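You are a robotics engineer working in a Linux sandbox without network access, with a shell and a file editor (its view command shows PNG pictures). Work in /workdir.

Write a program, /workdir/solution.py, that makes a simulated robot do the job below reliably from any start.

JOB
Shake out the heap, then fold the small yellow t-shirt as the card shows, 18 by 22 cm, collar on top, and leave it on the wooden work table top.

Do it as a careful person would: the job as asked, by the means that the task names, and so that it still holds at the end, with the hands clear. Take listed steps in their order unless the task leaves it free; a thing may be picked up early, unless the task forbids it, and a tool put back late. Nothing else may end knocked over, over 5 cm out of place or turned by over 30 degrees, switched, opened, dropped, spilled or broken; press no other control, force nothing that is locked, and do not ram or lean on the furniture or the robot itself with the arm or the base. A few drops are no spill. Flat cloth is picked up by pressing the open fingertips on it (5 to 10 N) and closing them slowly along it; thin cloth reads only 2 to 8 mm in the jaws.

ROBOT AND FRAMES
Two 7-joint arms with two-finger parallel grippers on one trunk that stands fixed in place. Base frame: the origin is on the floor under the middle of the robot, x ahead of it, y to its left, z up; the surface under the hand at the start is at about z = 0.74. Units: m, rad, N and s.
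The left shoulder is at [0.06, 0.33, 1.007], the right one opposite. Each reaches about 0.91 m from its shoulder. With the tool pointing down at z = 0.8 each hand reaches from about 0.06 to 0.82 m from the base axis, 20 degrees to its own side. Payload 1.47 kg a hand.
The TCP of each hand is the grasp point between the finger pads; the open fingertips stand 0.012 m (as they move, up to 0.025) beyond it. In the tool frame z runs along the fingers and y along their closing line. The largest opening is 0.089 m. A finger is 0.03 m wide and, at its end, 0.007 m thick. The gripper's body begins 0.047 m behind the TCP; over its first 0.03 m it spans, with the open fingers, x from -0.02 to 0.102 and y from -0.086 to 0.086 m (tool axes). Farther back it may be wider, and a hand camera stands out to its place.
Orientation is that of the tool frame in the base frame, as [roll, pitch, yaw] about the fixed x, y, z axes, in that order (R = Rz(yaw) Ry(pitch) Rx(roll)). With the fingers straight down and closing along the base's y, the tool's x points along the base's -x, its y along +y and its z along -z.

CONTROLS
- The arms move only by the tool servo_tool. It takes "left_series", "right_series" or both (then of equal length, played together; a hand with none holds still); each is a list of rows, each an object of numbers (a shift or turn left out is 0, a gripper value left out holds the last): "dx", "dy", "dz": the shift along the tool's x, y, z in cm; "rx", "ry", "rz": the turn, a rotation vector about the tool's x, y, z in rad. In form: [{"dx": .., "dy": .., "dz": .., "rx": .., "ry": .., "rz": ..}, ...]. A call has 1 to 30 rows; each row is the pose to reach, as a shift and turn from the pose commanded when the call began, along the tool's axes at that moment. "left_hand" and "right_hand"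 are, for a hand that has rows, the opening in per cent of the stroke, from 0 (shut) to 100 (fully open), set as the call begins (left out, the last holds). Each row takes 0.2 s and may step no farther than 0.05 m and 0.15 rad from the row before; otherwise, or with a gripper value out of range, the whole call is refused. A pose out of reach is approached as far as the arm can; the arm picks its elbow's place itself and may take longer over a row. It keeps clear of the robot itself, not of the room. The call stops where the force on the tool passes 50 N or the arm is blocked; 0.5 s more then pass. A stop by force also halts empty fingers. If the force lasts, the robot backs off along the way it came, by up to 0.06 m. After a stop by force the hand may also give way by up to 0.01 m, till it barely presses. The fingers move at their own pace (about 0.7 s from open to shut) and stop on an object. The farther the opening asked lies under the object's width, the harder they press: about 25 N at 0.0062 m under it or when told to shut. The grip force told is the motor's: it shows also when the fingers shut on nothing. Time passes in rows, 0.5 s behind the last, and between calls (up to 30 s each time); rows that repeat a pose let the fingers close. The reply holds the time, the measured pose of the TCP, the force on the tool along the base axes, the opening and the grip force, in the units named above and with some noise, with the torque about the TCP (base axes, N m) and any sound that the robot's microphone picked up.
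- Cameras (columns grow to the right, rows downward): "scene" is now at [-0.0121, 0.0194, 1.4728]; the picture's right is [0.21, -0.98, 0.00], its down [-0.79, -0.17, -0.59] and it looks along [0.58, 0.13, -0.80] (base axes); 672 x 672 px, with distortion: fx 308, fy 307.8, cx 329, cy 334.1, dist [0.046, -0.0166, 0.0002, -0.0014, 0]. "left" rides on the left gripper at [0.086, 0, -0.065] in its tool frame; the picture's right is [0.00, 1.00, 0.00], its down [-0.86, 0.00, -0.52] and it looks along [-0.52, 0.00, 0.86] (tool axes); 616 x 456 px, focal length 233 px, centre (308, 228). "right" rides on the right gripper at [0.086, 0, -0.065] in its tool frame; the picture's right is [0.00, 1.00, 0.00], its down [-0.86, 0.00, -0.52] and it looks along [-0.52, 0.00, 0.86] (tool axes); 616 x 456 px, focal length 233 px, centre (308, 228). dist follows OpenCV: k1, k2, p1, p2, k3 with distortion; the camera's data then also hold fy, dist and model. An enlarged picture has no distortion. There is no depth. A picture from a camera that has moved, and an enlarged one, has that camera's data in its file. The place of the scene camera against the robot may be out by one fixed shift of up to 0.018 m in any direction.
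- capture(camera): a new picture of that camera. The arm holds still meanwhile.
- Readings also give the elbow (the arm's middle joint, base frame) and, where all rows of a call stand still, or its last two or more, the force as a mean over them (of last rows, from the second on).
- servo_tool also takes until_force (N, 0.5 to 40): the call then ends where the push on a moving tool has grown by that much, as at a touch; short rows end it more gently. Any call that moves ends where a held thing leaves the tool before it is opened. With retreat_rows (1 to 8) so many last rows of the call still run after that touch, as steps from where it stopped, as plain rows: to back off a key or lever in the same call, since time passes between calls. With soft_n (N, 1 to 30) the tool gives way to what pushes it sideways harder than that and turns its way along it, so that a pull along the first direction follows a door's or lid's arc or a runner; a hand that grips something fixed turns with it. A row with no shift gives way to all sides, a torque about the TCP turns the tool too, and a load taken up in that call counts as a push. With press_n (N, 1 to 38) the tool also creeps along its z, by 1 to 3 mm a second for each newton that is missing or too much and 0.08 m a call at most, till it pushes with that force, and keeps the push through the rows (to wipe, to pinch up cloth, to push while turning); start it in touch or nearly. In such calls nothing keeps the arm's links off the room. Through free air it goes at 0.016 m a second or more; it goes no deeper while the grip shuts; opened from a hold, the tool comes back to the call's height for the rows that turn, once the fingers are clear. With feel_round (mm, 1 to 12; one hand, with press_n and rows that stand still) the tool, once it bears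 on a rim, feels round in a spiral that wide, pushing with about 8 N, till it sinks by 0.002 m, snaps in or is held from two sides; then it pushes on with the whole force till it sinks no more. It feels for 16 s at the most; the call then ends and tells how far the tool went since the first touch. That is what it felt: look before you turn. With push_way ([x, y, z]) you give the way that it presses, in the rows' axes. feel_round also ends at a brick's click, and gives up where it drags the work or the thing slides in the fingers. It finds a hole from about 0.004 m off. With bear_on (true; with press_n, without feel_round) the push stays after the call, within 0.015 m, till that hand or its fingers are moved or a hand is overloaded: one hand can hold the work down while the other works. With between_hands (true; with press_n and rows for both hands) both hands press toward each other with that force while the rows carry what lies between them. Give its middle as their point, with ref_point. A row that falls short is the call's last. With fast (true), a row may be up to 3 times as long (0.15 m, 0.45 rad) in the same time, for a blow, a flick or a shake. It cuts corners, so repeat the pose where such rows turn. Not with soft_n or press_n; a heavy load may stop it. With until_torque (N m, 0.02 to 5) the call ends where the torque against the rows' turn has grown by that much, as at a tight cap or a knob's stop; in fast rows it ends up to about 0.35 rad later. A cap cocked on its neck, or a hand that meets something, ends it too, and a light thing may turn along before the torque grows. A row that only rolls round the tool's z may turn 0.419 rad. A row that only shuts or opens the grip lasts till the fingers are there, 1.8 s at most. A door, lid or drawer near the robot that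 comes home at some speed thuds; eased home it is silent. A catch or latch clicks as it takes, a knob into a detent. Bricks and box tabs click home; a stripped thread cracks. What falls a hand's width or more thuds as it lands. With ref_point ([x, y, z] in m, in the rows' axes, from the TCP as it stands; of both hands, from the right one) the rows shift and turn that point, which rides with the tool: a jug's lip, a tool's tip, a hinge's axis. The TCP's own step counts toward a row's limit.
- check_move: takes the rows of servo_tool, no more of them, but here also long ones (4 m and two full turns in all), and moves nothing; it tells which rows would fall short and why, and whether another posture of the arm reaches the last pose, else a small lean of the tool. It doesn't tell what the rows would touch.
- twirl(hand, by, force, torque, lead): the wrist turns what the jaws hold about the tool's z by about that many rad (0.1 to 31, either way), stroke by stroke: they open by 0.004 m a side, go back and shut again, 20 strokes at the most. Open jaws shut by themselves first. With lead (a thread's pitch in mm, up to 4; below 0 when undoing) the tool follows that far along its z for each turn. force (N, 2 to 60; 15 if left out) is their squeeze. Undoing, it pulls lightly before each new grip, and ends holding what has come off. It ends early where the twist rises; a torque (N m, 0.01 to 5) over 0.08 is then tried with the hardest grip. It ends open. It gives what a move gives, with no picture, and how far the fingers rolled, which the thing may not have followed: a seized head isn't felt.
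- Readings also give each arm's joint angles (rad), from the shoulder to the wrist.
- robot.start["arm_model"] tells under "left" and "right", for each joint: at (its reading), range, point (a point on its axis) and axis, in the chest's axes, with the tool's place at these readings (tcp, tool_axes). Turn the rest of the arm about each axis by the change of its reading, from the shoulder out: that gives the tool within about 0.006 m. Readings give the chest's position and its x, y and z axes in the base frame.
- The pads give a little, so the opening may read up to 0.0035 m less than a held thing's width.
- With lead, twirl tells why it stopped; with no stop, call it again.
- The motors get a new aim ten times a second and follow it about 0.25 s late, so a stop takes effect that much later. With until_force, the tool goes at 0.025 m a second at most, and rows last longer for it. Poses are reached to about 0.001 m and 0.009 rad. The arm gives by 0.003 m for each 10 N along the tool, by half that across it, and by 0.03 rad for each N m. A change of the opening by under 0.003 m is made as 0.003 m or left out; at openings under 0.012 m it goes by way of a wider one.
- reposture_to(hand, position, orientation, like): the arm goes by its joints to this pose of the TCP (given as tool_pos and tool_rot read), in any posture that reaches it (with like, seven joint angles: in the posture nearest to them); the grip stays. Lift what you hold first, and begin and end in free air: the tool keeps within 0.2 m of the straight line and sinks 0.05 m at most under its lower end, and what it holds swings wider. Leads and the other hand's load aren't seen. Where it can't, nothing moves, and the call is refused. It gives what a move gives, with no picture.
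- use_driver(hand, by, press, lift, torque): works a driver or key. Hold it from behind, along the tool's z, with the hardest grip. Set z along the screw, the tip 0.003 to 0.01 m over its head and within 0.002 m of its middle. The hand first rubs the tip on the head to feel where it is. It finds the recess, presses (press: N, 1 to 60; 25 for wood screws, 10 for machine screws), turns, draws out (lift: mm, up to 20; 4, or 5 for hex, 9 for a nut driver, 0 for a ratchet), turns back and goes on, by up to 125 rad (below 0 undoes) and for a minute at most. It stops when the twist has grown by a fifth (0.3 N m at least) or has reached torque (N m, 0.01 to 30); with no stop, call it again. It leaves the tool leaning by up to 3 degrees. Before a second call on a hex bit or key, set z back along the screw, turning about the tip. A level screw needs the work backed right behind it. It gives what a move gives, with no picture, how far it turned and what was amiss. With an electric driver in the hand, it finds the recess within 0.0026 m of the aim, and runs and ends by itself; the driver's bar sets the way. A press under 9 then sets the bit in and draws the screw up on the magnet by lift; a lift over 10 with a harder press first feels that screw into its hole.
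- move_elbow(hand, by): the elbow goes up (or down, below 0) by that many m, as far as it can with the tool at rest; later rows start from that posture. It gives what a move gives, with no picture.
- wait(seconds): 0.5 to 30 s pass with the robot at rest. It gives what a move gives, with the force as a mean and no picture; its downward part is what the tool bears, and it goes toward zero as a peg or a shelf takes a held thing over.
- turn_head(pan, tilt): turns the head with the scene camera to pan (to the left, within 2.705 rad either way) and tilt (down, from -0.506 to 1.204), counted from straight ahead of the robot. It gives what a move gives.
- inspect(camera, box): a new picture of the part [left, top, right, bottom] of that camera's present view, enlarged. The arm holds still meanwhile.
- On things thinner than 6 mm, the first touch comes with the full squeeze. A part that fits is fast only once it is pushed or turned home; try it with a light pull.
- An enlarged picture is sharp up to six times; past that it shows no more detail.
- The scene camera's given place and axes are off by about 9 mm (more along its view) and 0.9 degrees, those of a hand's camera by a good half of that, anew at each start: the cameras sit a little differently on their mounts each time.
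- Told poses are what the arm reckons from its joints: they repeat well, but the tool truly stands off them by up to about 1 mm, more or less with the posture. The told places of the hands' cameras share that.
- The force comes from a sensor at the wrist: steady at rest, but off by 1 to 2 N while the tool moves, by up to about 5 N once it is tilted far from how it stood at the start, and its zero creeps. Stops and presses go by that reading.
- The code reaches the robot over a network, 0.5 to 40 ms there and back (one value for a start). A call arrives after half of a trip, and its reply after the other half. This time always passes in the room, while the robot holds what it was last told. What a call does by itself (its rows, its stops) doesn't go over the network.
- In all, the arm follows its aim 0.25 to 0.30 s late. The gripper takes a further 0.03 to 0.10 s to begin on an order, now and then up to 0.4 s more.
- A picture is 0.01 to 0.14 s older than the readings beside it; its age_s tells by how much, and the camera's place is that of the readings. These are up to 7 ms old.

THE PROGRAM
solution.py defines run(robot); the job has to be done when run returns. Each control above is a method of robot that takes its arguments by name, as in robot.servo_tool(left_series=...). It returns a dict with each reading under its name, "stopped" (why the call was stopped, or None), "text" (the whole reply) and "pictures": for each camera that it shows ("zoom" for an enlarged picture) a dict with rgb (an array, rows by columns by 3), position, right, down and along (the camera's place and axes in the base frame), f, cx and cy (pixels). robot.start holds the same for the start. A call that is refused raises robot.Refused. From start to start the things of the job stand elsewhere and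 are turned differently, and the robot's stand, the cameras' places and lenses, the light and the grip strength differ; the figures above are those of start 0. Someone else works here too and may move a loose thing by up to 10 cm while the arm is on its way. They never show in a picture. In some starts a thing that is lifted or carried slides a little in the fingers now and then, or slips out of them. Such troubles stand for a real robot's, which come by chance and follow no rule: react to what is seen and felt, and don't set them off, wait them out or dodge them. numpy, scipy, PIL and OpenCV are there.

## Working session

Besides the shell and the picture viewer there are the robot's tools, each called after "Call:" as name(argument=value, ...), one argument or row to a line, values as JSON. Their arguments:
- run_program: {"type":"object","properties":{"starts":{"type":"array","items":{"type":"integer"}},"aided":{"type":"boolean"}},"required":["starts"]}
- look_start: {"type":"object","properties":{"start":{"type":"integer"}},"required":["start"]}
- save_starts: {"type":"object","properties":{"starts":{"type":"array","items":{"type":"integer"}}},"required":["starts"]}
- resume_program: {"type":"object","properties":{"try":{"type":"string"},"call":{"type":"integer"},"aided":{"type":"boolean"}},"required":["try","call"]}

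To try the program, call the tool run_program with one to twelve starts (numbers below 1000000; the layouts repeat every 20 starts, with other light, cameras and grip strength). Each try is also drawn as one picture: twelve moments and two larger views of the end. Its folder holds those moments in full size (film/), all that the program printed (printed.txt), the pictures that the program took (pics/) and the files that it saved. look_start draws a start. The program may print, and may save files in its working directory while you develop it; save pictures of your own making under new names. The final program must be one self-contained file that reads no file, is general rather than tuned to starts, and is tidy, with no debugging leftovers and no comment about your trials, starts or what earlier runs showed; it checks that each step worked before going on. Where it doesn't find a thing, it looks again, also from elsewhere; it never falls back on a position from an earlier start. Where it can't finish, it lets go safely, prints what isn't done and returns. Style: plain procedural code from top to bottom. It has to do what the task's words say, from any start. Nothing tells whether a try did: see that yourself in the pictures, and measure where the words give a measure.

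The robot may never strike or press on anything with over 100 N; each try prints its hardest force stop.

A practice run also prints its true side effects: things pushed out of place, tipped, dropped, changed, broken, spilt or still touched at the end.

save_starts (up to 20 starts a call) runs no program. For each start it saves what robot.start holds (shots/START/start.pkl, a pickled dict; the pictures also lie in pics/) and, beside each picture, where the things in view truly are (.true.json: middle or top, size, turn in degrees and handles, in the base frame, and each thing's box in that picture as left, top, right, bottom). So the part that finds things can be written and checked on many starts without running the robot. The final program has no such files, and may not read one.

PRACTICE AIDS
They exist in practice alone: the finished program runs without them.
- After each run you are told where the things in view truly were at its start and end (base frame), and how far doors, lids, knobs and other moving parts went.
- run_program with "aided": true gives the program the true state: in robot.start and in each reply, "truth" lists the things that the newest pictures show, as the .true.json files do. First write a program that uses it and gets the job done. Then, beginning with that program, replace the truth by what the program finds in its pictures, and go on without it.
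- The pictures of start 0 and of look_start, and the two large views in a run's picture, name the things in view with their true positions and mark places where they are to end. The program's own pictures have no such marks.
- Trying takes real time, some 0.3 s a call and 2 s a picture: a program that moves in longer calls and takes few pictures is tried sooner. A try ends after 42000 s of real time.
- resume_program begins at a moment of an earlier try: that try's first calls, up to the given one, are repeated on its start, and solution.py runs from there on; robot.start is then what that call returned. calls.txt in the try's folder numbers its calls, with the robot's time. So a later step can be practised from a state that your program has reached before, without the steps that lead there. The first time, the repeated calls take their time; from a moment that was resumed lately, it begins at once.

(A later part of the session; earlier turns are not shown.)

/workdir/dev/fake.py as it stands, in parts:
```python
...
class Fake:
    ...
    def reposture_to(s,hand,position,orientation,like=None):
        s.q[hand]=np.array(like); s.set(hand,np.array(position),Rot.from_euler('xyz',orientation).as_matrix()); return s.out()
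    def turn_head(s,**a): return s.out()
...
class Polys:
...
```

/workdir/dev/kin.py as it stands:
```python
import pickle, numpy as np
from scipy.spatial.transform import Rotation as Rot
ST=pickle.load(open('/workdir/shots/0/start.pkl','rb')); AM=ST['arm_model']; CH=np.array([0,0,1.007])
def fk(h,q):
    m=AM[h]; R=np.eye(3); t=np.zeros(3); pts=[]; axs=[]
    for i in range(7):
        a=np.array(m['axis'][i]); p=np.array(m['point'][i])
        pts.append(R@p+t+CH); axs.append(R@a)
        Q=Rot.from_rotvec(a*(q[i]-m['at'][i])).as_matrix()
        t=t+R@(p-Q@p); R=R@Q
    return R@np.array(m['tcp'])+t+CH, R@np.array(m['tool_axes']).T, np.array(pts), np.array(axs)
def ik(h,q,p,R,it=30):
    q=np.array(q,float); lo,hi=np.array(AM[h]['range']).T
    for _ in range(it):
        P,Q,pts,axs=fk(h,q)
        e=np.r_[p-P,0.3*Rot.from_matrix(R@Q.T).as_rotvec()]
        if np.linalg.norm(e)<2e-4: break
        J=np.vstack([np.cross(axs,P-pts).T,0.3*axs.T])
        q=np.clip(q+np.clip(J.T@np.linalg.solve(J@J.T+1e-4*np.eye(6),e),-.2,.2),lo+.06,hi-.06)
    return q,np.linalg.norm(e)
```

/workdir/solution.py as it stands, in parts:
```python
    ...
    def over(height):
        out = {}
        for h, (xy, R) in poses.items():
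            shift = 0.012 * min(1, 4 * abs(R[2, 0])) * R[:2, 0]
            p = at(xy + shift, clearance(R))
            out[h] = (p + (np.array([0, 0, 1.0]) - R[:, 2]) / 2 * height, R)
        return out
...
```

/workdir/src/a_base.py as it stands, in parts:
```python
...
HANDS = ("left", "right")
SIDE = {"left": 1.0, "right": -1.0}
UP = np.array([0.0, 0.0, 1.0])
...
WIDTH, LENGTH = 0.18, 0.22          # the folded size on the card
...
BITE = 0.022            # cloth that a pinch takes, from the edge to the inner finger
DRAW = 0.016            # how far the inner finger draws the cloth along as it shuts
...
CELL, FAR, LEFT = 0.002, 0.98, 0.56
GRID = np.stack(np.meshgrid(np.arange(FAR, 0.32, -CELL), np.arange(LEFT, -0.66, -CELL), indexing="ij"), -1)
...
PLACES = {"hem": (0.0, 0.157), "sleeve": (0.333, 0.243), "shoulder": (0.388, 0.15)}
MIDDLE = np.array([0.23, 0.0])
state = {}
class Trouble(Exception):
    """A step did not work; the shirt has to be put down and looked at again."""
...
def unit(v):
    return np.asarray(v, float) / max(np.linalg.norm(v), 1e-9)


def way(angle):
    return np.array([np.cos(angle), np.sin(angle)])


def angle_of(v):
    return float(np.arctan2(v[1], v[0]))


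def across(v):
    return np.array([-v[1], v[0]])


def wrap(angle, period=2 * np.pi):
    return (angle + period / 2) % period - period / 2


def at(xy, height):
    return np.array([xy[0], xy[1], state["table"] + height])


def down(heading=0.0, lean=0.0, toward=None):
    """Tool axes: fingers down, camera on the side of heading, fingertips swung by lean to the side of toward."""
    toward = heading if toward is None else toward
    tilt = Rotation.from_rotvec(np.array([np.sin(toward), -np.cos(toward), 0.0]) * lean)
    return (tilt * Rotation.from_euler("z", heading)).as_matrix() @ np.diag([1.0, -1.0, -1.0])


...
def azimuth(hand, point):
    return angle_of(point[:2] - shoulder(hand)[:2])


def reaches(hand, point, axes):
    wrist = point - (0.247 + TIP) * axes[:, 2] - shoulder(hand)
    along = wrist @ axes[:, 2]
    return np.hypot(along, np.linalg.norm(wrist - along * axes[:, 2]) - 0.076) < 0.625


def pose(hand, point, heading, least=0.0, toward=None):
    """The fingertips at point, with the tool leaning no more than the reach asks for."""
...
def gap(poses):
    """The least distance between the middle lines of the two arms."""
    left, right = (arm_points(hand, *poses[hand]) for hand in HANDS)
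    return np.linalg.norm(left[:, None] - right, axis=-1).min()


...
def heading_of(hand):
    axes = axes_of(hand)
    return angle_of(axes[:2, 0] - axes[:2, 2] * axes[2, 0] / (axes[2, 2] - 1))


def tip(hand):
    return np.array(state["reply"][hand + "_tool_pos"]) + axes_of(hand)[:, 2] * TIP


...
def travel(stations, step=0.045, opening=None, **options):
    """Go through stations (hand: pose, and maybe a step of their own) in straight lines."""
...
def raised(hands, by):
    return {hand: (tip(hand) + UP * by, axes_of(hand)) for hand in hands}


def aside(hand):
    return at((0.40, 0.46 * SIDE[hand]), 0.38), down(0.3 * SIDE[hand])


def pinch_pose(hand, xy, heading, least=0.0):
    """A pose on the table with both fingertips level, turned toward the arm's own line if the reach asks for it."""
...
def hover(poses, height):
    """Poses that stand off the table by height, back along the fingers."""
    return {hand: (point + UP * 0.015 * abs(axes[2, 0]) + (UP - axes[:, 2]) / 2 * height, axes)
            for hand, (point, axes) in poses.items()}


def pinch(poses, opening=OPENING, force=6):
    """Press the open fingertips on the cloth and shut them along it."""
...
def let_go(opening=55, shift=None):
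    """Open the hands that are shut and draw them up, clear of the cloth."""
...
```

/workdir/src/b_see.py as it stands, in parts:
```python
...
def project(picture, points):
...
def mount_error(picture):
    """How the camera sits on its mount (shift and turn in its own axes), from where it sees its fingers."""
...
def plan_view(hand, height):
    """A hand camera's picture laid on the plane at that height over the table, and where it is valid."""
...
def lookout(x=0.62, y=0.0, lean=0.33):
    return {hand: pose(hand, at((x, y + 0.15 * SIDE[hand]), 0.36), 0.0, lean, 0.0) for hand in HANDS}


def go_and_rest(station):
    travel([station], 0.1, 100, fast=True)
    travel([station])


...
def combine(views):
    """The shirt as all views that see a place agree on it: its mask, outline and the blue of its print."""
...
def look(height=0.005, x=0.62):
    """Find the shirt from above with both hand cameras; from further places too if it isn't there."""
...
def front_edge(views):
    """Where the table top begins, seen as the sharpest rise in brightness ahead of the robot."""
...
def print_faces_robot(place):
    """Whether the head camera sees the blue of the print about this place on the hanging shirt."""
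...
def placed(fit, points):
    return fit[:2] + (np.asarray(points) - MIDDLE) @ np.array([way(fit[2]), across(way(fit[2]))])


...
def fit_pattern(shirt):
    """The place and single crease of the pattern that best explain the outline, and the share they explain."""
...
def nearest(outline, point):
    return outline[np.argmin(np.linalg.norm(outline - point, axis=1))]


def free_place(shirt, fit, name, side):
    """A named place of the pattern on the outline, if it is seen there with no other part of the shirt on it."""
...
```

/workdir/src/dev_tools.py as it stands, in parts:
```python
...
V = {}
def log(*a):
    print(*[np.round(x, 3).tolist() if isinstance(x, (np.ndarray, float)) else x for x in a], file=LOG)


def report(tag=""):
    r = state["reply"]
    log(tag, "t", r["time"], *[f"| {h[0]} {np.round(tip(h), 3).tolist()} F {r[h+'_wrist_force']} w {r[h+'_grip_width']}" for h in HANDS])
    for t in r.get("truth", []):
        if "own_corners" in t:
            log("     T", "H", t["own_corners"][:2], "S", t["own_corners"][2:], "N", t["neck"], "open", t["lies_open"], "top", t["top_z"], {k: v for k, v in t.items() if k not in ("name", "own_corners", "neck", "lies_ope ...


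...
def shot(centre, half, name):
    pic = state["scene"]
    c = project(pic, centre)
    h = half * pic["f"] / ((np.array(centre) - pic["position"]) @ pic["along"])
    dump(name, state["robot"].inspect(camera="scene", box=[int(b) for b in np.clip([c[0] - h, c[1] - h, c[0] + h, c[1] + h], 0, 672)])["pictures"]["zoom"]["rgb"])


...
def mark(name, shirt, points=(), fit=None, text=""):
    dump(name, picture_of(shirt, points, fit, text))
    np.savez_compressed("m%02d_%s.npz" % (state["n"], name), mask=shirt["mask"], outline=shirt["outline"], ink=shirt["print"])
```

View /workdir/tmp/a.png

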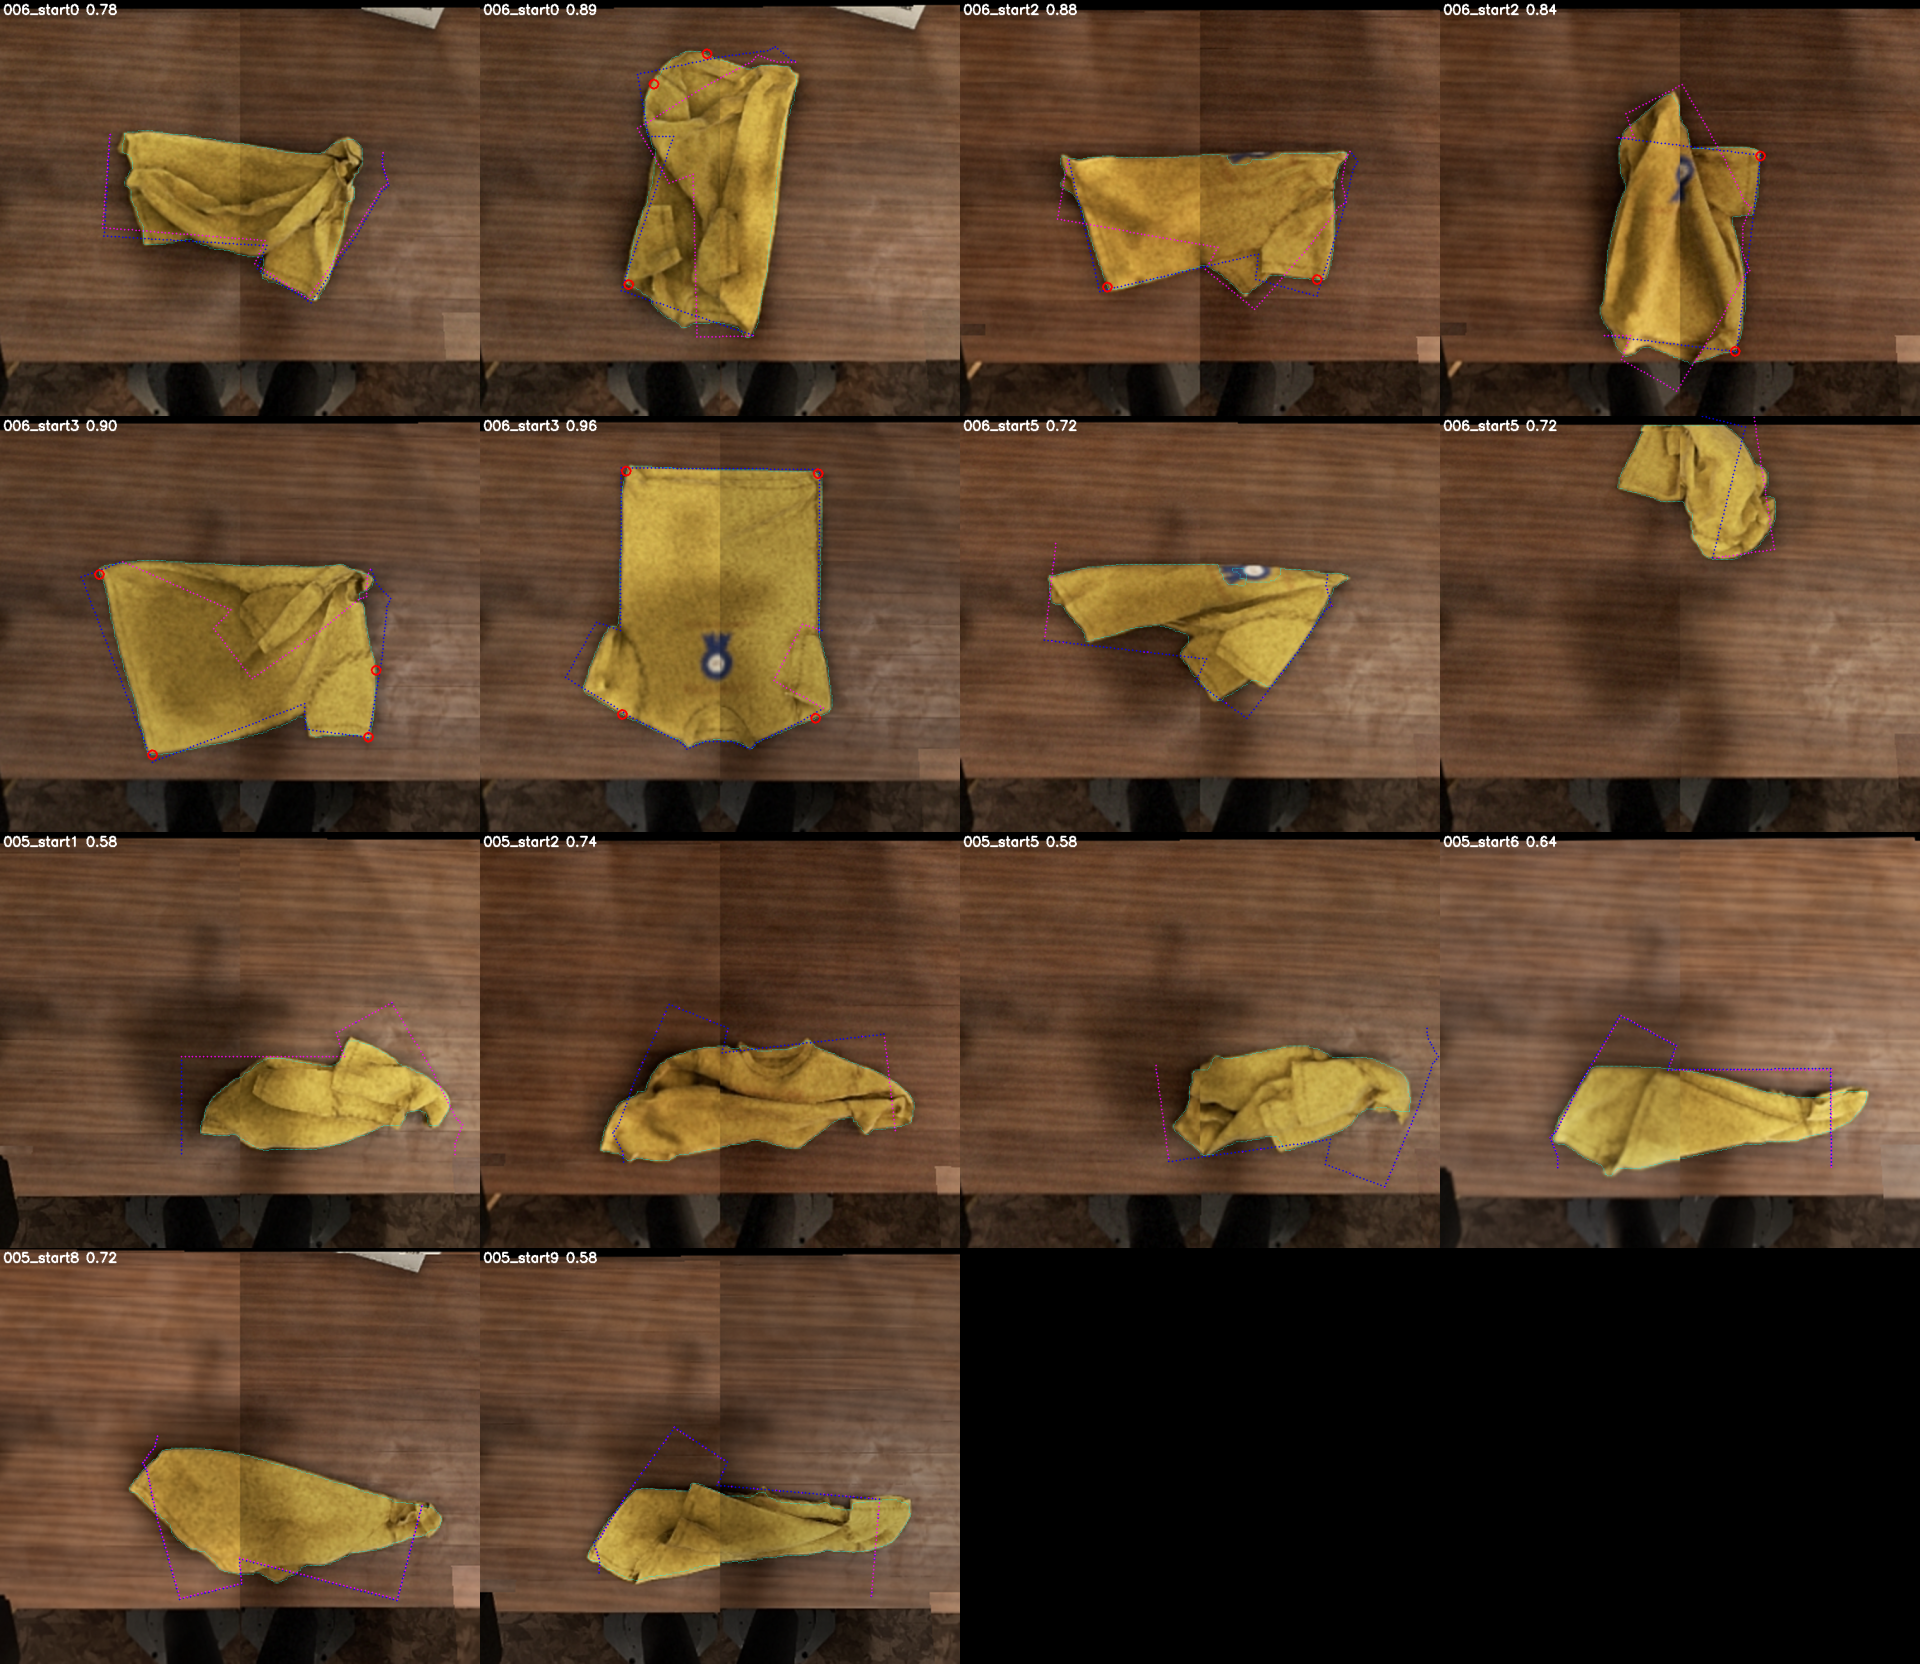

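```bash
cd /workdir/src && cat > c_spread.py <<'E'

# ---------------------------------------------------------------- getting ready

def get_ready():
    """Bring the arms to a handy posture, set the cameras right and find the table's height and front edge."""
    robot = state["robot"]
    for hand in HANDS:
        state["reply"] = robot.reposture_to(hand=hand, position=[0.55, 0.22 * SIDE[hand], state["table"] + 0.32],
                                            orientation=[np.pi, 0.0, 0.0], like=[0.25, -0.1, 0, 2.0, 0, 1.2, 0.25])
    state["reply"] = robot.turn_head(pan=0.0, tilt=0.75)
    state["scene"] = robot.capture(camera="scene")["pictures"]["scene"]
    state["mount"] = {}
    for x, y in ((0.74, 0.0), (0.70, -0.12), (0.76, 0.1)):
        go_and_rest(lookout(x, y, 0.62))
        for hand in set(HANDS) - set(state["mount"]):
            found = mount_error(robot.capture(camera=hand)["pictures"][hand])
            if found:
                state["mount"][hand] = found
        if len(state["mount"]) == 2:
            break
    else:
        raise Trouble("the hand cameras do not show the fingers clearly")
    shirt = look()
    state["edge"] = front_edge(shirt["views"])
    log("edge", state["edge"])  #dev
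    if V.get("no_touch"): return  #dev
    spots = [np.array([state["edge"] + 0.12, y]) for y in (-0.3, -0.15, 0.15, 0.3)]
    spot = max(spots, key=lambda xy: np.linalg.norm(nearest(shirt["outline"], xy) - xy))
    hand = "left" if spot[1] > 0 else "right"
    travel([{h: aside(h) for h in HANDS} | {hand: (at(spot, 0.09), down())}], 0.1, 30, fast=True)
    travel([{hand: (at(spot, 0.035), down())}], 0.03)
    travel([{hand: (at(spot, -0.035), down())}], 0.005, until_force=4)
    if not state["reply"]["stopped"]:
        raise Trouble("the table top was not felt")
    report("touch")  #dev
    state["table"] = tip(hand)[2] + 0.0003 * max(state["reply"][hand + "_wrist_force"][2], 0)
    log("table", state["table"])  #dev
    travel([raised([hand], 0.09)])


# ---------------------------------------------------------------- shaking out and spreading

def inward(shirt, point):
    near = GRID[shirt["mask"] & (np.linalg.norm(GRID - point, axis=-1) < 0.04)]
    return unit(near.mean(0) - point)


def in_reach(points):
    """Which points lie on the table where one hand or the other can pinch them."""
    far = np.hypot(points[..., 0] - 0.06, abs(points[..., 1]) - 0.33)
    return (points[..., 0] > state["edge"] + 0.012) & (far < 0.88)


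def lay_in_line(hand):
    """Let the shirt hang from one hand, shake it and lay it out along the table."""
    side, x = SIDE[hand], state["edge"] + 0.13
    top, axes = pose(hand, at((x, 0.25 * side), 0.61), 0.0, 0.5)
    shake = [{hand: (top - UP * drop, axes), "step": 0.14} for drop in (0.11, 0, 0, 0.11, 0, 0)]
    travel([raised([hand], 0.06), {hand: (top, axes)}] + shake, 0.085, fast=True)
    report("  hanging")  #dev
    travel([{hand: pose(hand, at((x, 0.16 * side), 0.47), -0.3 * side, 0.4)},
            {hand: pose(hand, at((x + 0.01, -0.28 * side), 0.02), -0.9 * side)}], 0.065, fast=True)
    state["held"] = [tip(hand)[:2]]
    let_go()


def hang_by(shirt, point):
    hand = "left" if point[1] > -0.02 else "right"
    into = inward(shirt, point)
    heading = azimuth(hand, point) + wrap(angle_of(into) - azimuth(hand, point), np.pi)
    pinch({hand: pinch_pose(hand, point + 0.018 * into, heading)})
    lay_in_line(hand)


def pair_poses(first, second):
    """Pinches at two places, closing across the line between them, each with the hand that suits it."""
    options = []
    for left, right in ((first, second), (second, first)):
        line = angle_of(left - right)
        if np.sin(line) > -0.25:
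            heading = wrap(line, np.pi)
            poses = {"left": pinch_pose("left", left, heading), "right": pinch_pose("right", right, heading)}
            if all(reaches(hand, *hover(poses, 0.03)[hand]) for hand in HANDS):
                options.append((min(gap(poses), gap(hover(poses, 0.11))), poses))
    room, poses = max(options, key=lambda option: option[0], default=(0, None))
    return poses if room > 0.13 else None


def pair(x, height, half, y=0.0, turn=0.0):
    """Both hands on a level line through (x, y), turned from straight across by turn."""
    line = way(np.pi / 2 + turn) * half
    return {hand: pose(hand, at(np.array([x, y]) + line * SIDE[hand], height), state["headings"][hand] + turn)
            for hand in HANDS}


def pull():
    forces = [np.array(state["reply"][hand + "_wrist_force"]) for hand in HANDS]
    return float((forces[1] - forces[0]) @ unit(tip("left") - tip("right")) / 2)


def lift_pair(depth, most):
    """Lift the shirt in both hands, draw its upper edge taut and shake it; gives half the distance of the hands."""
    line = (tip("left") - tip("right"))[:2]
    turn = wrap(angle_of(line) - np.pi / 2)
    state["headings"] = {hand: np.pi / 2 * np.sign(wrap(heading_of(hand) - turn)) for hand in HANDS}
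    half = min(np.linalg.norm(line) / 2, most) - 0.008
    middle = (tip("left") + tip("right"))[:2] / 2
    x, height = state["edge"] + 0.02, depth + 0.06
    halfway = pair((middle[0] + x) / 2, height / 2 + 0.03, half, middle[1] / 2, turn / 2)
    travel([raised(HANDS, 0.05), halfway, pair(x, height, half)], 0.075, fast=True)
    report("  raised")  #dev
    slack = min(pull(), 1.5)
    while pull() < slack + 0.8 and half < most:
        half += 0.008 if half > most - 0.04 and most < 0.2 else 0.012
        travel([pair(x, height, half)])
        log("   half", half, "pull", pull())  #dev
    half -= min(0.008, max(pull() - slack - 1.2, 0) * 0.002)
    travel([pair(x, height - drop, half) for drop in (0.08, 0, 0, 0.08, 0, 0)], 0.14, fast=True)
    report("  shaken")  #dev
    shot(at((x, 0), height - 0.17), 0.33, "pair")  #dev
    return half


def drag_out(depth, half, step):
    """Lower the hanging shirt in front of the table and draw it over the edge, so that it lies smooth."""
    edge = state["edge"]
    end = edge + 0.035 + depth
    travel([pair(edge - 0.025, depth - 0.02, half), pair(edge - 0.03, 0.13, half), pair(edge + 0.09, 0.05, half),
            pair(end - 0.04, 0.03, half), dict(pair(end, 0.018, half), step=0.03)], step, fast=step > 0.047)
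    report("  laid")  #dev
    state["held"] = [tip(hand)[:2] for hand in HANDS]
    let_go()


def change_hands(half):
    """Lay the held edge down pointing away from the robot, and take it again with the hands changed over."""
    turn = -state["headings"]["left"]
    side, x = np.sign(turn), state["edge"] + 0.06 + half
    travel([pair(x - 0.06, 0.42, half, 0.26 * side, 0.5 * turn), pair(x - 0.02, 0.22, half, 0.17 * side, 0.75 * turn),
            pair(x, 0.06, half, 0.04 * side, turn), dict(pair(x, 0.018, half, -0.02 * side, turn), step=0.03)],
           0.06, fast=True)
    spots = {hand: tip(other)[:2] - (0, BITE * side) for hand, other in zip(HANDS, HANDS[::-1])}
    let_go()
    shirt = look()
    mark("swap", shirt, list(spots.values()))  #dev
    edges = {hand: nearest(shirt["outline"], spot) for hand, spot in spots.items()}
    if any(np.linalg.norm(edges[hand] - spots[hand]) > 0.03 for hand in HANDS):
        raise Trouble("the shoulders are not where they were laid")
    pinch({hand: pinch_pose(hand, edge + (0, 0.004 * side), 0.0) for hand, edge in edges.items()})


def hold_shoulders(poses):
    """Take the shirt by its shoulders and lay it face down, with the hem toward the robot."""
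    depth = PLACES["shoulder"][0] - BITE
    pinch(poses)
    half = lift_pair(depth, 0.175)
    if print_faces_robot((tip("left") + tip("right")) / 2 - UP * 0.08):
        change_hands(half)
        half = lift_pair(depth, 0.175)
    drag_out(depth, half, 0.046)


def hold_and_lay(poses, depth, most):
    pinch(poses)
    drag_out(depth, lift_pair(depth, most), 0.06)


def edge_poses(shirt, fit, name):
    """Pinches on both shoulders or both hem corners, if they lie free."""
    points = [free_place(shirt, fit, name, side) for side in (1, -1)]
    if points[0] is None or points[1] is None or not in_reach(np.array(points)).all():
        return None
    line = unit(points[0] - points[1])
    into = across(line) * np.sign(across(line) @ (placed(fit, MIDDLE) - points[0]))
    inset = 0.012 if name == "hem" else 0.0
    spots = []
    for point, side in zip(points, (1, -1)):
        offsets = shirt["outline"] - (point - line * side * inset)
        close = offsets[(abs(offsets @ line) < 0.003) & (abs(offsets @ into) < 0.03)] @ into
        spots.append(point - line * side * inset + into * (0.004 + (close.min() if len(close) else 0)))
    return pair_poses(*spots)

E
cat > d_fold.py <<'E'

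# ---------------------------------------------------------------- folding

def local(points, frame):
    """Points as (along, across) in frame = (origin, angle)."""
    return (points - frame[0]) @ np.array([way(frame[1]), across(way(frame[1]))]).T


def world(point, frame):
    return frame[0] + point[0] * way(frame[1]) + point[1] * across(way(frame[1]))


def border(shirt, frame, axis, side, stations):
    """How far the shirt reaches along one axis of the frame, to one side, at stations on the other axis."""
    points = local(shirt["outline"], frame)
    reach = [points[abs(points[:, 1 - axis] - s) < 0.003, axis] * side for s in np.atleast_1d(stations)]
    return side * np.array([r.max() + CELL / 2 if len(r) else np.nan for r in reach])


def straight(stations, values):
    """Slope and offset of the line that most of the values lie on."""
    known = ~np.isnan(values)
    if known.sum() < 4:
        raise Trouble("an edge of the shirt is not where it should be")
    return least_squares(lambda p: p[0] * stations[known] + p[1] - values[known], (0.0, np.median(values[known])),
                         loss="soft_l1", f_scale=0.002).x


def squared(shirt, frame, sides, length):
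    """The frame turned to run along these side edges, and moved to the near end of the shirt."""
    stations = np.arange(0.03, length, 0.01)
    lines = [straight(stations, border(shirt, frame, 1, side, stations)) for side in sides]
    slope, offset = np.mean(lines, 0)
    frame = world((0, offset if len(sides) == 2 else 0), frame), frame[1] + np.arctan(slope)
    near = np.nanmedian(border(shirt, frame, 0, -1, np.arange(-0.07, 0.071, 0.01)))
    return world((near, 0), frame), frame[1]


def arc(start, end, rise, share):
    """A point on the way of a fold, which leaves start and comes down on end."""
    return start + (end - start) * (1 - np.cos(np.pi * share)) / 2 + UP * rise * np.sin(np.pi * share)


def fold_side(shirt, frame, side, crease):
    """Take the sleeve and the hem corner of one side and lay them in, over a crease that far from the middle."""
    far_hand, near_hand = HANDS if side > 0 else HANDS[::-1]
    points = local(shirt["outline"], frame)
    sleeve = points[(points[:, 0] > 0.2) & (points[:, 1] * side > 0.15)]
    corner = np.nanmedian(border(shirt, frame, 0, -1, side * np.arange(0.11, 0.141, 0.01)))
    stations = {near_hand: corner + 0.02, far_hand: sleeve[np.argmax(sleeve[:, 1] * side), 0] - 0.01}
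    poses, ends, rises = {}, {}, {}
    for hand, u in stations.items():
        edge = side * np.nanmean(border(shirt, frame, 1, side, u + np.array([-0.008, 0, 0.008])))
        flap = edge - BITE - crease - 0.003
        poses[hand] = pinch_pose(hand, world((u, side * (edge - 0.004)), frame), frame[1])
        ends[hand] = at(world((u, side * (crease + 0.003 + DRAW - flap)), frame), 0.02)
        rises[hand] = V.get("rise", 0.55) * flap
        log("   side", hand, "u", u, "edge", edge, "flap", flap)  #dev
    mark("side", shirt, [p[0] for p in poses.values()] + list(ends.values()))  #dev
    pinch(poses)
    starts = {hand: tip(hand) for hand in HANDS}
    stations = []
    for share in np.linspace(0, 1, 10)[1:]:
        points = {hand: arc(starts[hand], ends[hand], rises[hand], share) for hand in HANDS}
        tilt = down(frame[1], V.get("tilt", 0.45) * share, frame[1] + side * np.pi / 2)
        stations.append({near_hand: (points[near_hand], tilt),
                         far_hand: pose(far_hand, points[far_hand], frame[1], toward=frame[1])})
    travel(stations, 0.047)
    report("  folded")  #dev
    shot(at((0.64, 0), 0), 0.3, "side_held")  #dev
    let_go(45, -side * across(way(frame[1])) * 0.01)


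def close_pair(frame, u, height, half, lean=0.0):
    """Both hands side by side across the strip, closing along it, with their cameras turned outward."""
    poses = {}
    for hand in HANDS:
        point, heading = at(world((u, half * SIDE[hand]), frame), height), frame[1] + SIDE[hand] * np.pi / 2
        for forward in np.arange(lean, 1.0, 0.02):
            swing = forward * way(frame[1]) - 0.1 * way(heading) * (1 + 2 * max(forward, 0))
            axes = down(heading, np.linalg.norm(swing), angle_of(swing))
            if reaches(hand, point, axes):
                break
        poses[hand] = point, axes
    return poses


def fold_hem(shirt, frame):
    """Take the hem at both corners and lay it on the collar."""
    half = 0.062
    hem = np.nanmean(border(shirt, frame, 0, -1, [-half - 0.008, -half, half, half + 0.008]))
    length = np.nanmax(border(shirt, frame, 0, 1, np.arange(-0.07, 0.07, 0.005))) - hem
    poses = close_pair(frame, hem + 0.004, 0.0, half)
    mark("strip", shirt, [p[0] for p in poses.values()])  #dev
    pinch(poses)
    slide = world((hem + length, 0), frame)[0] - DRAW - V.get("collar_x", 0.76)
    start = hem + 0.004 - slide
    reach = length - 2 * BITE - 0.012
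    log("   hem", hem, "length", length, "slide", slide)  #dev

    def stations(shares, start, end):
        points = [arc(np.array([start, 0, 0.03]), np.array([end, 0, 0.032]), 0.1, share) for share in shares]
        return [close_pair(frame, u, height, half) for u, _, height in points]

    travel([close_pair(frame, hem, 0.02, half), close_pair(frame, start, 0.03, half)]
           + stations(np.linspace(0, 0.6, 7)[1:], start, start + reach), 0.04)
    held = combine([plan_view(hand, 0.008) for hand in HANDS])
    mark("midway", held)  #dev
    shot(at((0.6, 0), 0), 0.3, "midway")  #dev
    collar = np.nanmax(border(held, frame, 0, 1, np.arange(-0.07, 0.07, 0.005)))
    log("   collar seen", collar, "expected", hem + length - DRAW - slide)  #dev
    if not abs(collar - (hem + length - DRAW - slide)) < 0.04:
        raise Trouble("the collar is not where it should be")
    travel(stations((0.7, 0.8, 0.9, 1.0), start, collar - BITE - 0.006), 0.04)
    report("  folded")  #dev
    shot(at((0.64, 0), 0), 0.2, "hem_held")  #dev
    let_go(45, way(frame[1]) * 0.01)
    return world((collar - length / 2, 0), frame), frame[1]


def turn_over(shirt, frame):
    """Take the folded shirt by its crease, lift it and lay it down on its other face."""
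    half = 0.06
    crease = np.nanmean(border(shirt, frame, 0, -1, [-half, half]))
    poses = close_pair(frame, crease + V.get("deep", 0.008), 0.0, half)
    mark("packet", shirt, [p[0] for p in poses.values()])  #dev
    pinch({hand: (point + UP * 0.012, axes) for hand, (point, axes) in poses.items()}, V.get("open", 55), 8)
    u = crease
    travel([close_pair(frame, u - 0.005, 0.04, half), close_pair(frame, u - 0.03, 0.14, half),
            close_pair(frame, u - 0.07, 0.235, half)], 0.045)
    shot(at((0.5, 0), 0.1), 0.2, "hanging")  #dev
    travel([close_pair(frame, u - 0.04, 0.19, half), close_pair(frame, u + 0.04, 0.13, half),
            close_pair(frame, u + 0.13, 0.06, half), close_pair(frame, u + 0.18, 0.03, half),
            dict(close_pair(frame, u + 0.2, 0.022, half), step=0.02)], 0.04)
    report("  turned")  #dev
    shot(at((0.62, 0), 0), 0.2, "turn_held")  #dev
    let_go(60, way(frame[1]) * 0.01)

E
cat > x_foldtest.py <<'E'

def begin(robot):
    state.update(robot=robot, reply=robot.start, table=0.74, shut=set(), held=[])
    V["no_touch"] = True
    get_ready()


def sizes(shirt, frame, length):
    st = np.arange(0.01, length, 0.02)
    log("   L", border(shirt, frame, 1, 1, st)); log("   R", border(shirt, frame, 1, -1, st))
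    st = np.arange(-0.08, 0.081, 0.02)
    log("   near", border(shirt, frame, 0, -1, st)); log("   far", border(shirt, frame, 0, 1, st))


def test(robot):
    begin(robot)
    shirt = look()
    fit, q = fit_pattern(shirt)
    poses = edge_poses(shirt, fit, "shoulder")
    mark("flat", shirt, [p[0] for p in poses.values()], fit, "%.2f" % q)
    hold_shoulders(poses)
    shirt = look()
    fit, q = fit_pattern(shirt)
    mark("flat", shirt, [], fit, "%.2f" % q)
    shot(at((0.64, 0), 0), 0.3, "flat")
    frame = squared(shirt, (placed(fit, (0, 0)), wrap(fit[2])), (1, -1), 0.22)
    log("frame", frame[0], frame[1]); sizes(shirt, frame, 0.44)
    fold_side(shirt, frame, -1, WIDTH / 2)
    shirt = look()
    shot(at((0.64, 0), 0), 0.3, "one")
    sizes(shirt, frame, 0.44)
    frame = squared(shirt, frame, (-1,), 0.40)
    done = -np.nanmedian(border(shirt, frame, 1, -1, np.arange(0.03, 0.4, 0.01)))
    log("frame", frame[0], frame[1], done)
    fold_side(shirt, frame, 1, WIDTH - done)
    shirt = look(0.008)
    shot(at((0.64, 0), 0), 0.3, "two")
    frame = squared(shirt, frame, (1, -1), 0.40)
    log("frame", frame[0], frame[1]); sizes(shirt, frame, 0.44)
    frame = fold_hem(shirt, frame)
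    shirt = look(0.012)
    shot(at((0.64, 0), 0), 0.2, "three")
    frame = squared(shirt, frame, (1, -1), 0.19)
    log("frame", frame[0], frame[1]); sizes(shirt, frame, 0.22)
    turn_over(shirt, frame)
    shirt = look(0.012)
    mark("end", shirt)
    shot(at((0.64, 0), 0), 0.2, "end")
    frame = squared(shirt, frame, (1, -1), 0.19)
    log("frame", frame[0], frame[1]); sizes(shirt, frame, 0.22)


def run(robot):
    try:
        log("start", time.strftime("%H:%M:%S"))
        test(robot)
    except Exception:
        log(traceback.format_exc())
        print("CRASH")
    log("end", time.strftime("%H:%M:%S"))
E
cat > mk.sh <<'E'
#!/bin/bash
# mk.sh main-file: builds a development solution.py
cd /workdir/src; cat a_base.py b_see.py c_spread.py d_fold.py dev_tools.py "$@" > ../solution.py; python3 -m py_compile ../solution.py
E
chmod +x mk.sh; ./mk.sh x_foldtest.py
cat > /workdir/dev/fake2.py <<'E'
"""A stand-in robot: checks the rows' limits, reach and joint ranges, and draws given shapes as the shirt."""
import sys, os, pickle, numpy as np, cv2
sys.path.insert(0,'/workdir/dev')
from scipy.spatial.transform import Rotation as Rot
import kin, vis, fake
class Fake(fake.Fake):
    def set(s,h,p,R,tag=''):
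        fake.Fake.set(s,h,p,R)
        lo,hi=np.array(kin.AM[h]['range']).T
        if ((s.q[h]<lo+.1)|(s.q[h]>hi-.1)).any(): print('  LIMIT',s.calls,h,np.round(p,3),np.round(s.q[h],2))
        P=[]
        for k in ('left','right'):
            t,Q,pts,_=kin.fk(k,s.q[k]); J=[pts[3],pts[5],pts[6],t-Q[:,2]*0.075,t-Q[:,2]*0.075+Q[:,0]*0.065]
            P.append(np.vstack([np.linspace(a,b,8) for a,b in zip(J,J[1:])]))
        s.gap=min(getattr(s,'gap',9),np.linalg.norm(P[0][:,None]-P[1],axis=-1).min())
    def out(s):
        if getattr(s,'gap',9)<0.15: print('  gap',s.calls,round(s.gap,3),np.round(s.r['left_tool_pos'],2),np.round(s.r['right_tool_pos'],2))
        s.gap=9
        r=fake.Fake.out(s)
        if getattr(s,'touch',0): r['stopped']='touch'; s.touch=0
        return r
    def servo_tool(s,**a):
        s.touch='until_force' in a
        return fake.Fake.servo_tool(s,**a)
    def capture(s,camera):
        return {'pictures':{camera:s.cam(camera)}}
    def inspect(s,camera,box):
        im=np.zeros((100,100,3),np.uint8); im[:]=(190,160,60)
        if s.scene.faces and s.scene.faces.pop(0): im[40:60,40:60]=(40,50,120)
        return {'pictures':{'zoom':{'rgb':im}}}
class Shapes(fake.Polys):
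    def __init__(s,shapes,faces=()): fake.Polys.__init__(s,shapes); s.faces=list(faces); s.held={}
    def truth(s): return []
    def moved(s,r,a):
        fake.Polys.moved(s,r,a); s.r=r
    def render(s,pic):
        im=np.zeros((456,616,3),np.uint8); im[:]=(40,30,25)
        def fill(P,col,z=0.745):
            P=np.array(P,float); P=np.vstack([np.linspace(a,b,20) for a,b in zip(P,np.roll(P,-1,0))]); P=np.c_[P,np.full(len(P),z)]
            P=P[(P-pic['position'])@pic['along']>0.02]
            if len(P)>2: cv2.fillPoly(im,[np.round(vis.project(pic,P)).astype(np.int32)],col)
        fill([(0.403,-.7),(0.403,.49),(1.2,.49),(1.2,-.7)],(130,85,60),0.74)
        shape=s.polys[s.i]
        if isinstance(shape,dict):
            for P in shape['held' if s.shut and 'held' in shape else 'cloth']: fill(P,(190,160,60))
            for P in shape.get('ink',[]): fill(P,(40,50,120))
        else: fill(shape,(190,160,60))
        for k in (-1,1): cv2.fillPoly(im,[np.array([(308+k*90,320),(308+k*106,281),(308+k*122,281),(308+k*220,400),(308+k*130,400)],np.int32)],(15,15,15))
        return im
E
mkdir -p /workdir/tmp/fake; cat > /workdir/tmp/t1.py <<'E'
import sys,os; sys.path.insert(0,'/workdir/dev'); os.chdir('/workdir/tmp/fake'); os.system('rm -f *.jpg *.npz')
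from fake2 import *
G={}; exec(open('/workdir/solution.py').read(),G)
P=G['PATTERN']; rect=lambda a,b,c,d:[(a,c),(b,c),(b,d),(a,d)]
x1=P+(0.438,0); one=x1.copy(); one[:,1]=np.maximum(one[:,1],-0.09); one[:,1]-=0.016
swap=np.c_[0.61+P[:,1],0.35-P[:,0]]
sc=Shapes([(0.9,0)-P,swap,x1,one,dict(cloth=[rect(.438,.883,-.09,.09)],held=[rect(.5,.76,-.09,.09)]),rect(.54,.76,-.09,.09),rect(.54,.76,-.09,.09)],[1])
swap[:,1]*= (1 if len(sys.argv)<2 else -1)
r=Fake(3,sc); G['run'](r); print(r.t,r.calls)
E
python3 /workdir/tmp/t1.py; grep -v "servo.*real *$" /workdir/tmp/fake/log.txt | cut -c1-200
```

```text
CRASH
36.800000000000004 31
start 09:27:13
   mount [-90.0, 53.0, 90.75, 53.0] [-0.176, -0.015, 0.126, 0.014, -0.048, 0.013] 0.002
   mount [-90.0, 53.0, 90.75, 53.0] [-0.176, -0.015, 0.126, 0.014, -0.048, 0.013] 0.002
look t 3.4 | l [0.62, 0.15, 1.1] F [0, 0, 0.0] w 0.089 | r [0.62, -0.15, 1.1] F [0, 0, 0.0] w 0.089
edge 0.404
look t 4.8 | l [0.62, 0.15, 1.1] F [0, 0, 0.0] w 0.089 | r [0.62, -0.15, 1.1] F [0, 0, 0.0] w 0.089
  pressed t 9.1 | l [0.512, 0.15, 0.74] F [0, 0, 6.0] w 0.0356 | r [0.512, -0.152, 0.74] F [0, 0, 6.0] w 0.0356
  closed t 10.2 | l [0.512, 0.15, 0.74] F [0, 0, 6.0] w 0.004 | r [0.512, -0.152, 0.74] F [0, 0, 6.0] w 0.004
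  raised t 12.1 | l [0.424, 0.143, 1.166] F [0, 0, 0.0] w 0.004 | r [0.424, -0.143, 1.166] F [0, 0, 0.0] w 0.004
   half 0.151 pull 0.0
   half 0.159 pull 0.0
   half 0.167 pull 0.0
   half 0.175 pull 0.0
  shaken t 16.6 | l [0.424, 0.175, 1.166] F [0, 0, 0.0] w 0.004 | r [0.424, -0.175, 1.166] F [0, 0, 0.0] w 0.004
   face: blue 0.0 yellow 1.0
  laid t 20.9 | l [0.805, 0.175, 0.758] F [0, 0, 0.0] w 0.004 | r [0.805, -0.175, 0.758] F [0, 0, 0.0] w 0.004
  released t 22.6 | l [0.793, 0.177, 0.857] F [0, 0, 0.0] w 0.04895 | r [0.793, -0.177, 0.857] F [0, 0, 0.0] w 0.04895
look t 25.0 | l [0.62, 0.15, 1.1] F [0, 0, 0.0] w 0.089 | r [0.62, -0.15, 1.1] F [0, 0, 0.0] w 0.089
frame [0.608, 0.351] -1.563
   L [0.159, 0.159, 0.159, 0.159, 0.159, 0.159, 0.16, 0.16, 0.16, 0.16, 0.16, 0.16, 0.199, 0.209, 0.221, 0.231, 0.241, 0.225, 0.191, 0.156, 0.122, 0.08]
   R [-0.143, -0.159, -0.159, -0.159, -0.159, -0.159, -0.16, -0.16, -0.16, -0.16, -0.16, -0.16, -0.201, -0.213, -0.223, -0.235, -0.245, -0.223, -0.191, -0.158, -0.122, -0.078]
   near [-0.001, -0.0, -0.0, -0.0, -0.0, 0.0, 0.0, 0.0, 0.001]
   far [0.427, 0.444, 0.444, 0.436, 0.438, 0.44, 0.446, 0.439, 0.429]
   side left u 0.019 edge 0.153 flap 0.038
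   side right u 0.325 edge 0.243 flap 0.128
  pressed t 29.3 | l [0.458, 0.331, 0.74] F [0, 0, 6.0] w 0.0356 | r [0.371, 0.024, 0.74] F [0, 0, 6.0] w 0.0356
  closed t 30.4 | l [0.458, 0.331, 0.74] F [0, 0, 6.0] w 0.004 | r [0.371, 0.024, 0.74] F [0, 0, 6.0] w 0.004
  folded t 32.7 | l [0.537, 0.331, 0.76] F [0, 0, 0.0] w 0.004 | r [0.629, 0.026, 0.76] F [0, 0, 0.0] w 0.004
  released t 34.4 | l [0.569, 0.332, 0.855] F [0, 0, 0.0] w 0.040049999999999995 | r [0.639, 0.026, 0.86] F [0, 0, 0.0] w 0.040049999999999995
look t 36.8 | l [0.62, 0.15, 1.1] F [0, 0, 0.0] w 0.089 | r [0.62, -0.15, 1.1] F [0, 0, 0.0] w 0.089
   L [nan, nan, nan, nan, nan, 0.165, 0.176, 0.188, 0.2, 0.212, 0.224, 0.234, 0.243, 0.251, 0.263, 0.273, 0.265, 0.261, 0.261, 0.268, 0.27, 0.256]
   R [nan, nan, nan, nan, nan, 0.155, 0.116, 0.08, 0.074, 0.08, -0.174, -0.174, -0.175, -0.175, -0.175, -0.175, -0.175, -0.175, -0.175, -0.176, -0.176, -0.176]
   near [0.193, 0.194, 0.194, 0.194, 0.194, 0.194, 0.194, 0.194, 0.151]
   far [0.509, 0.51, 0.51, 0.51, 0.51, 0.51, 0.51, 0.511, 0.557]
frame [0.409, 0.212] -2.529 -0.199
Traceback (most recent call last):
  File "<string>", line 893, in run
  File "<string>", line 872, in test
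  File "<string>", line 695, in fold_side
ValueError: attempt to get argmax of an empty sequence

end 09:27:14
```

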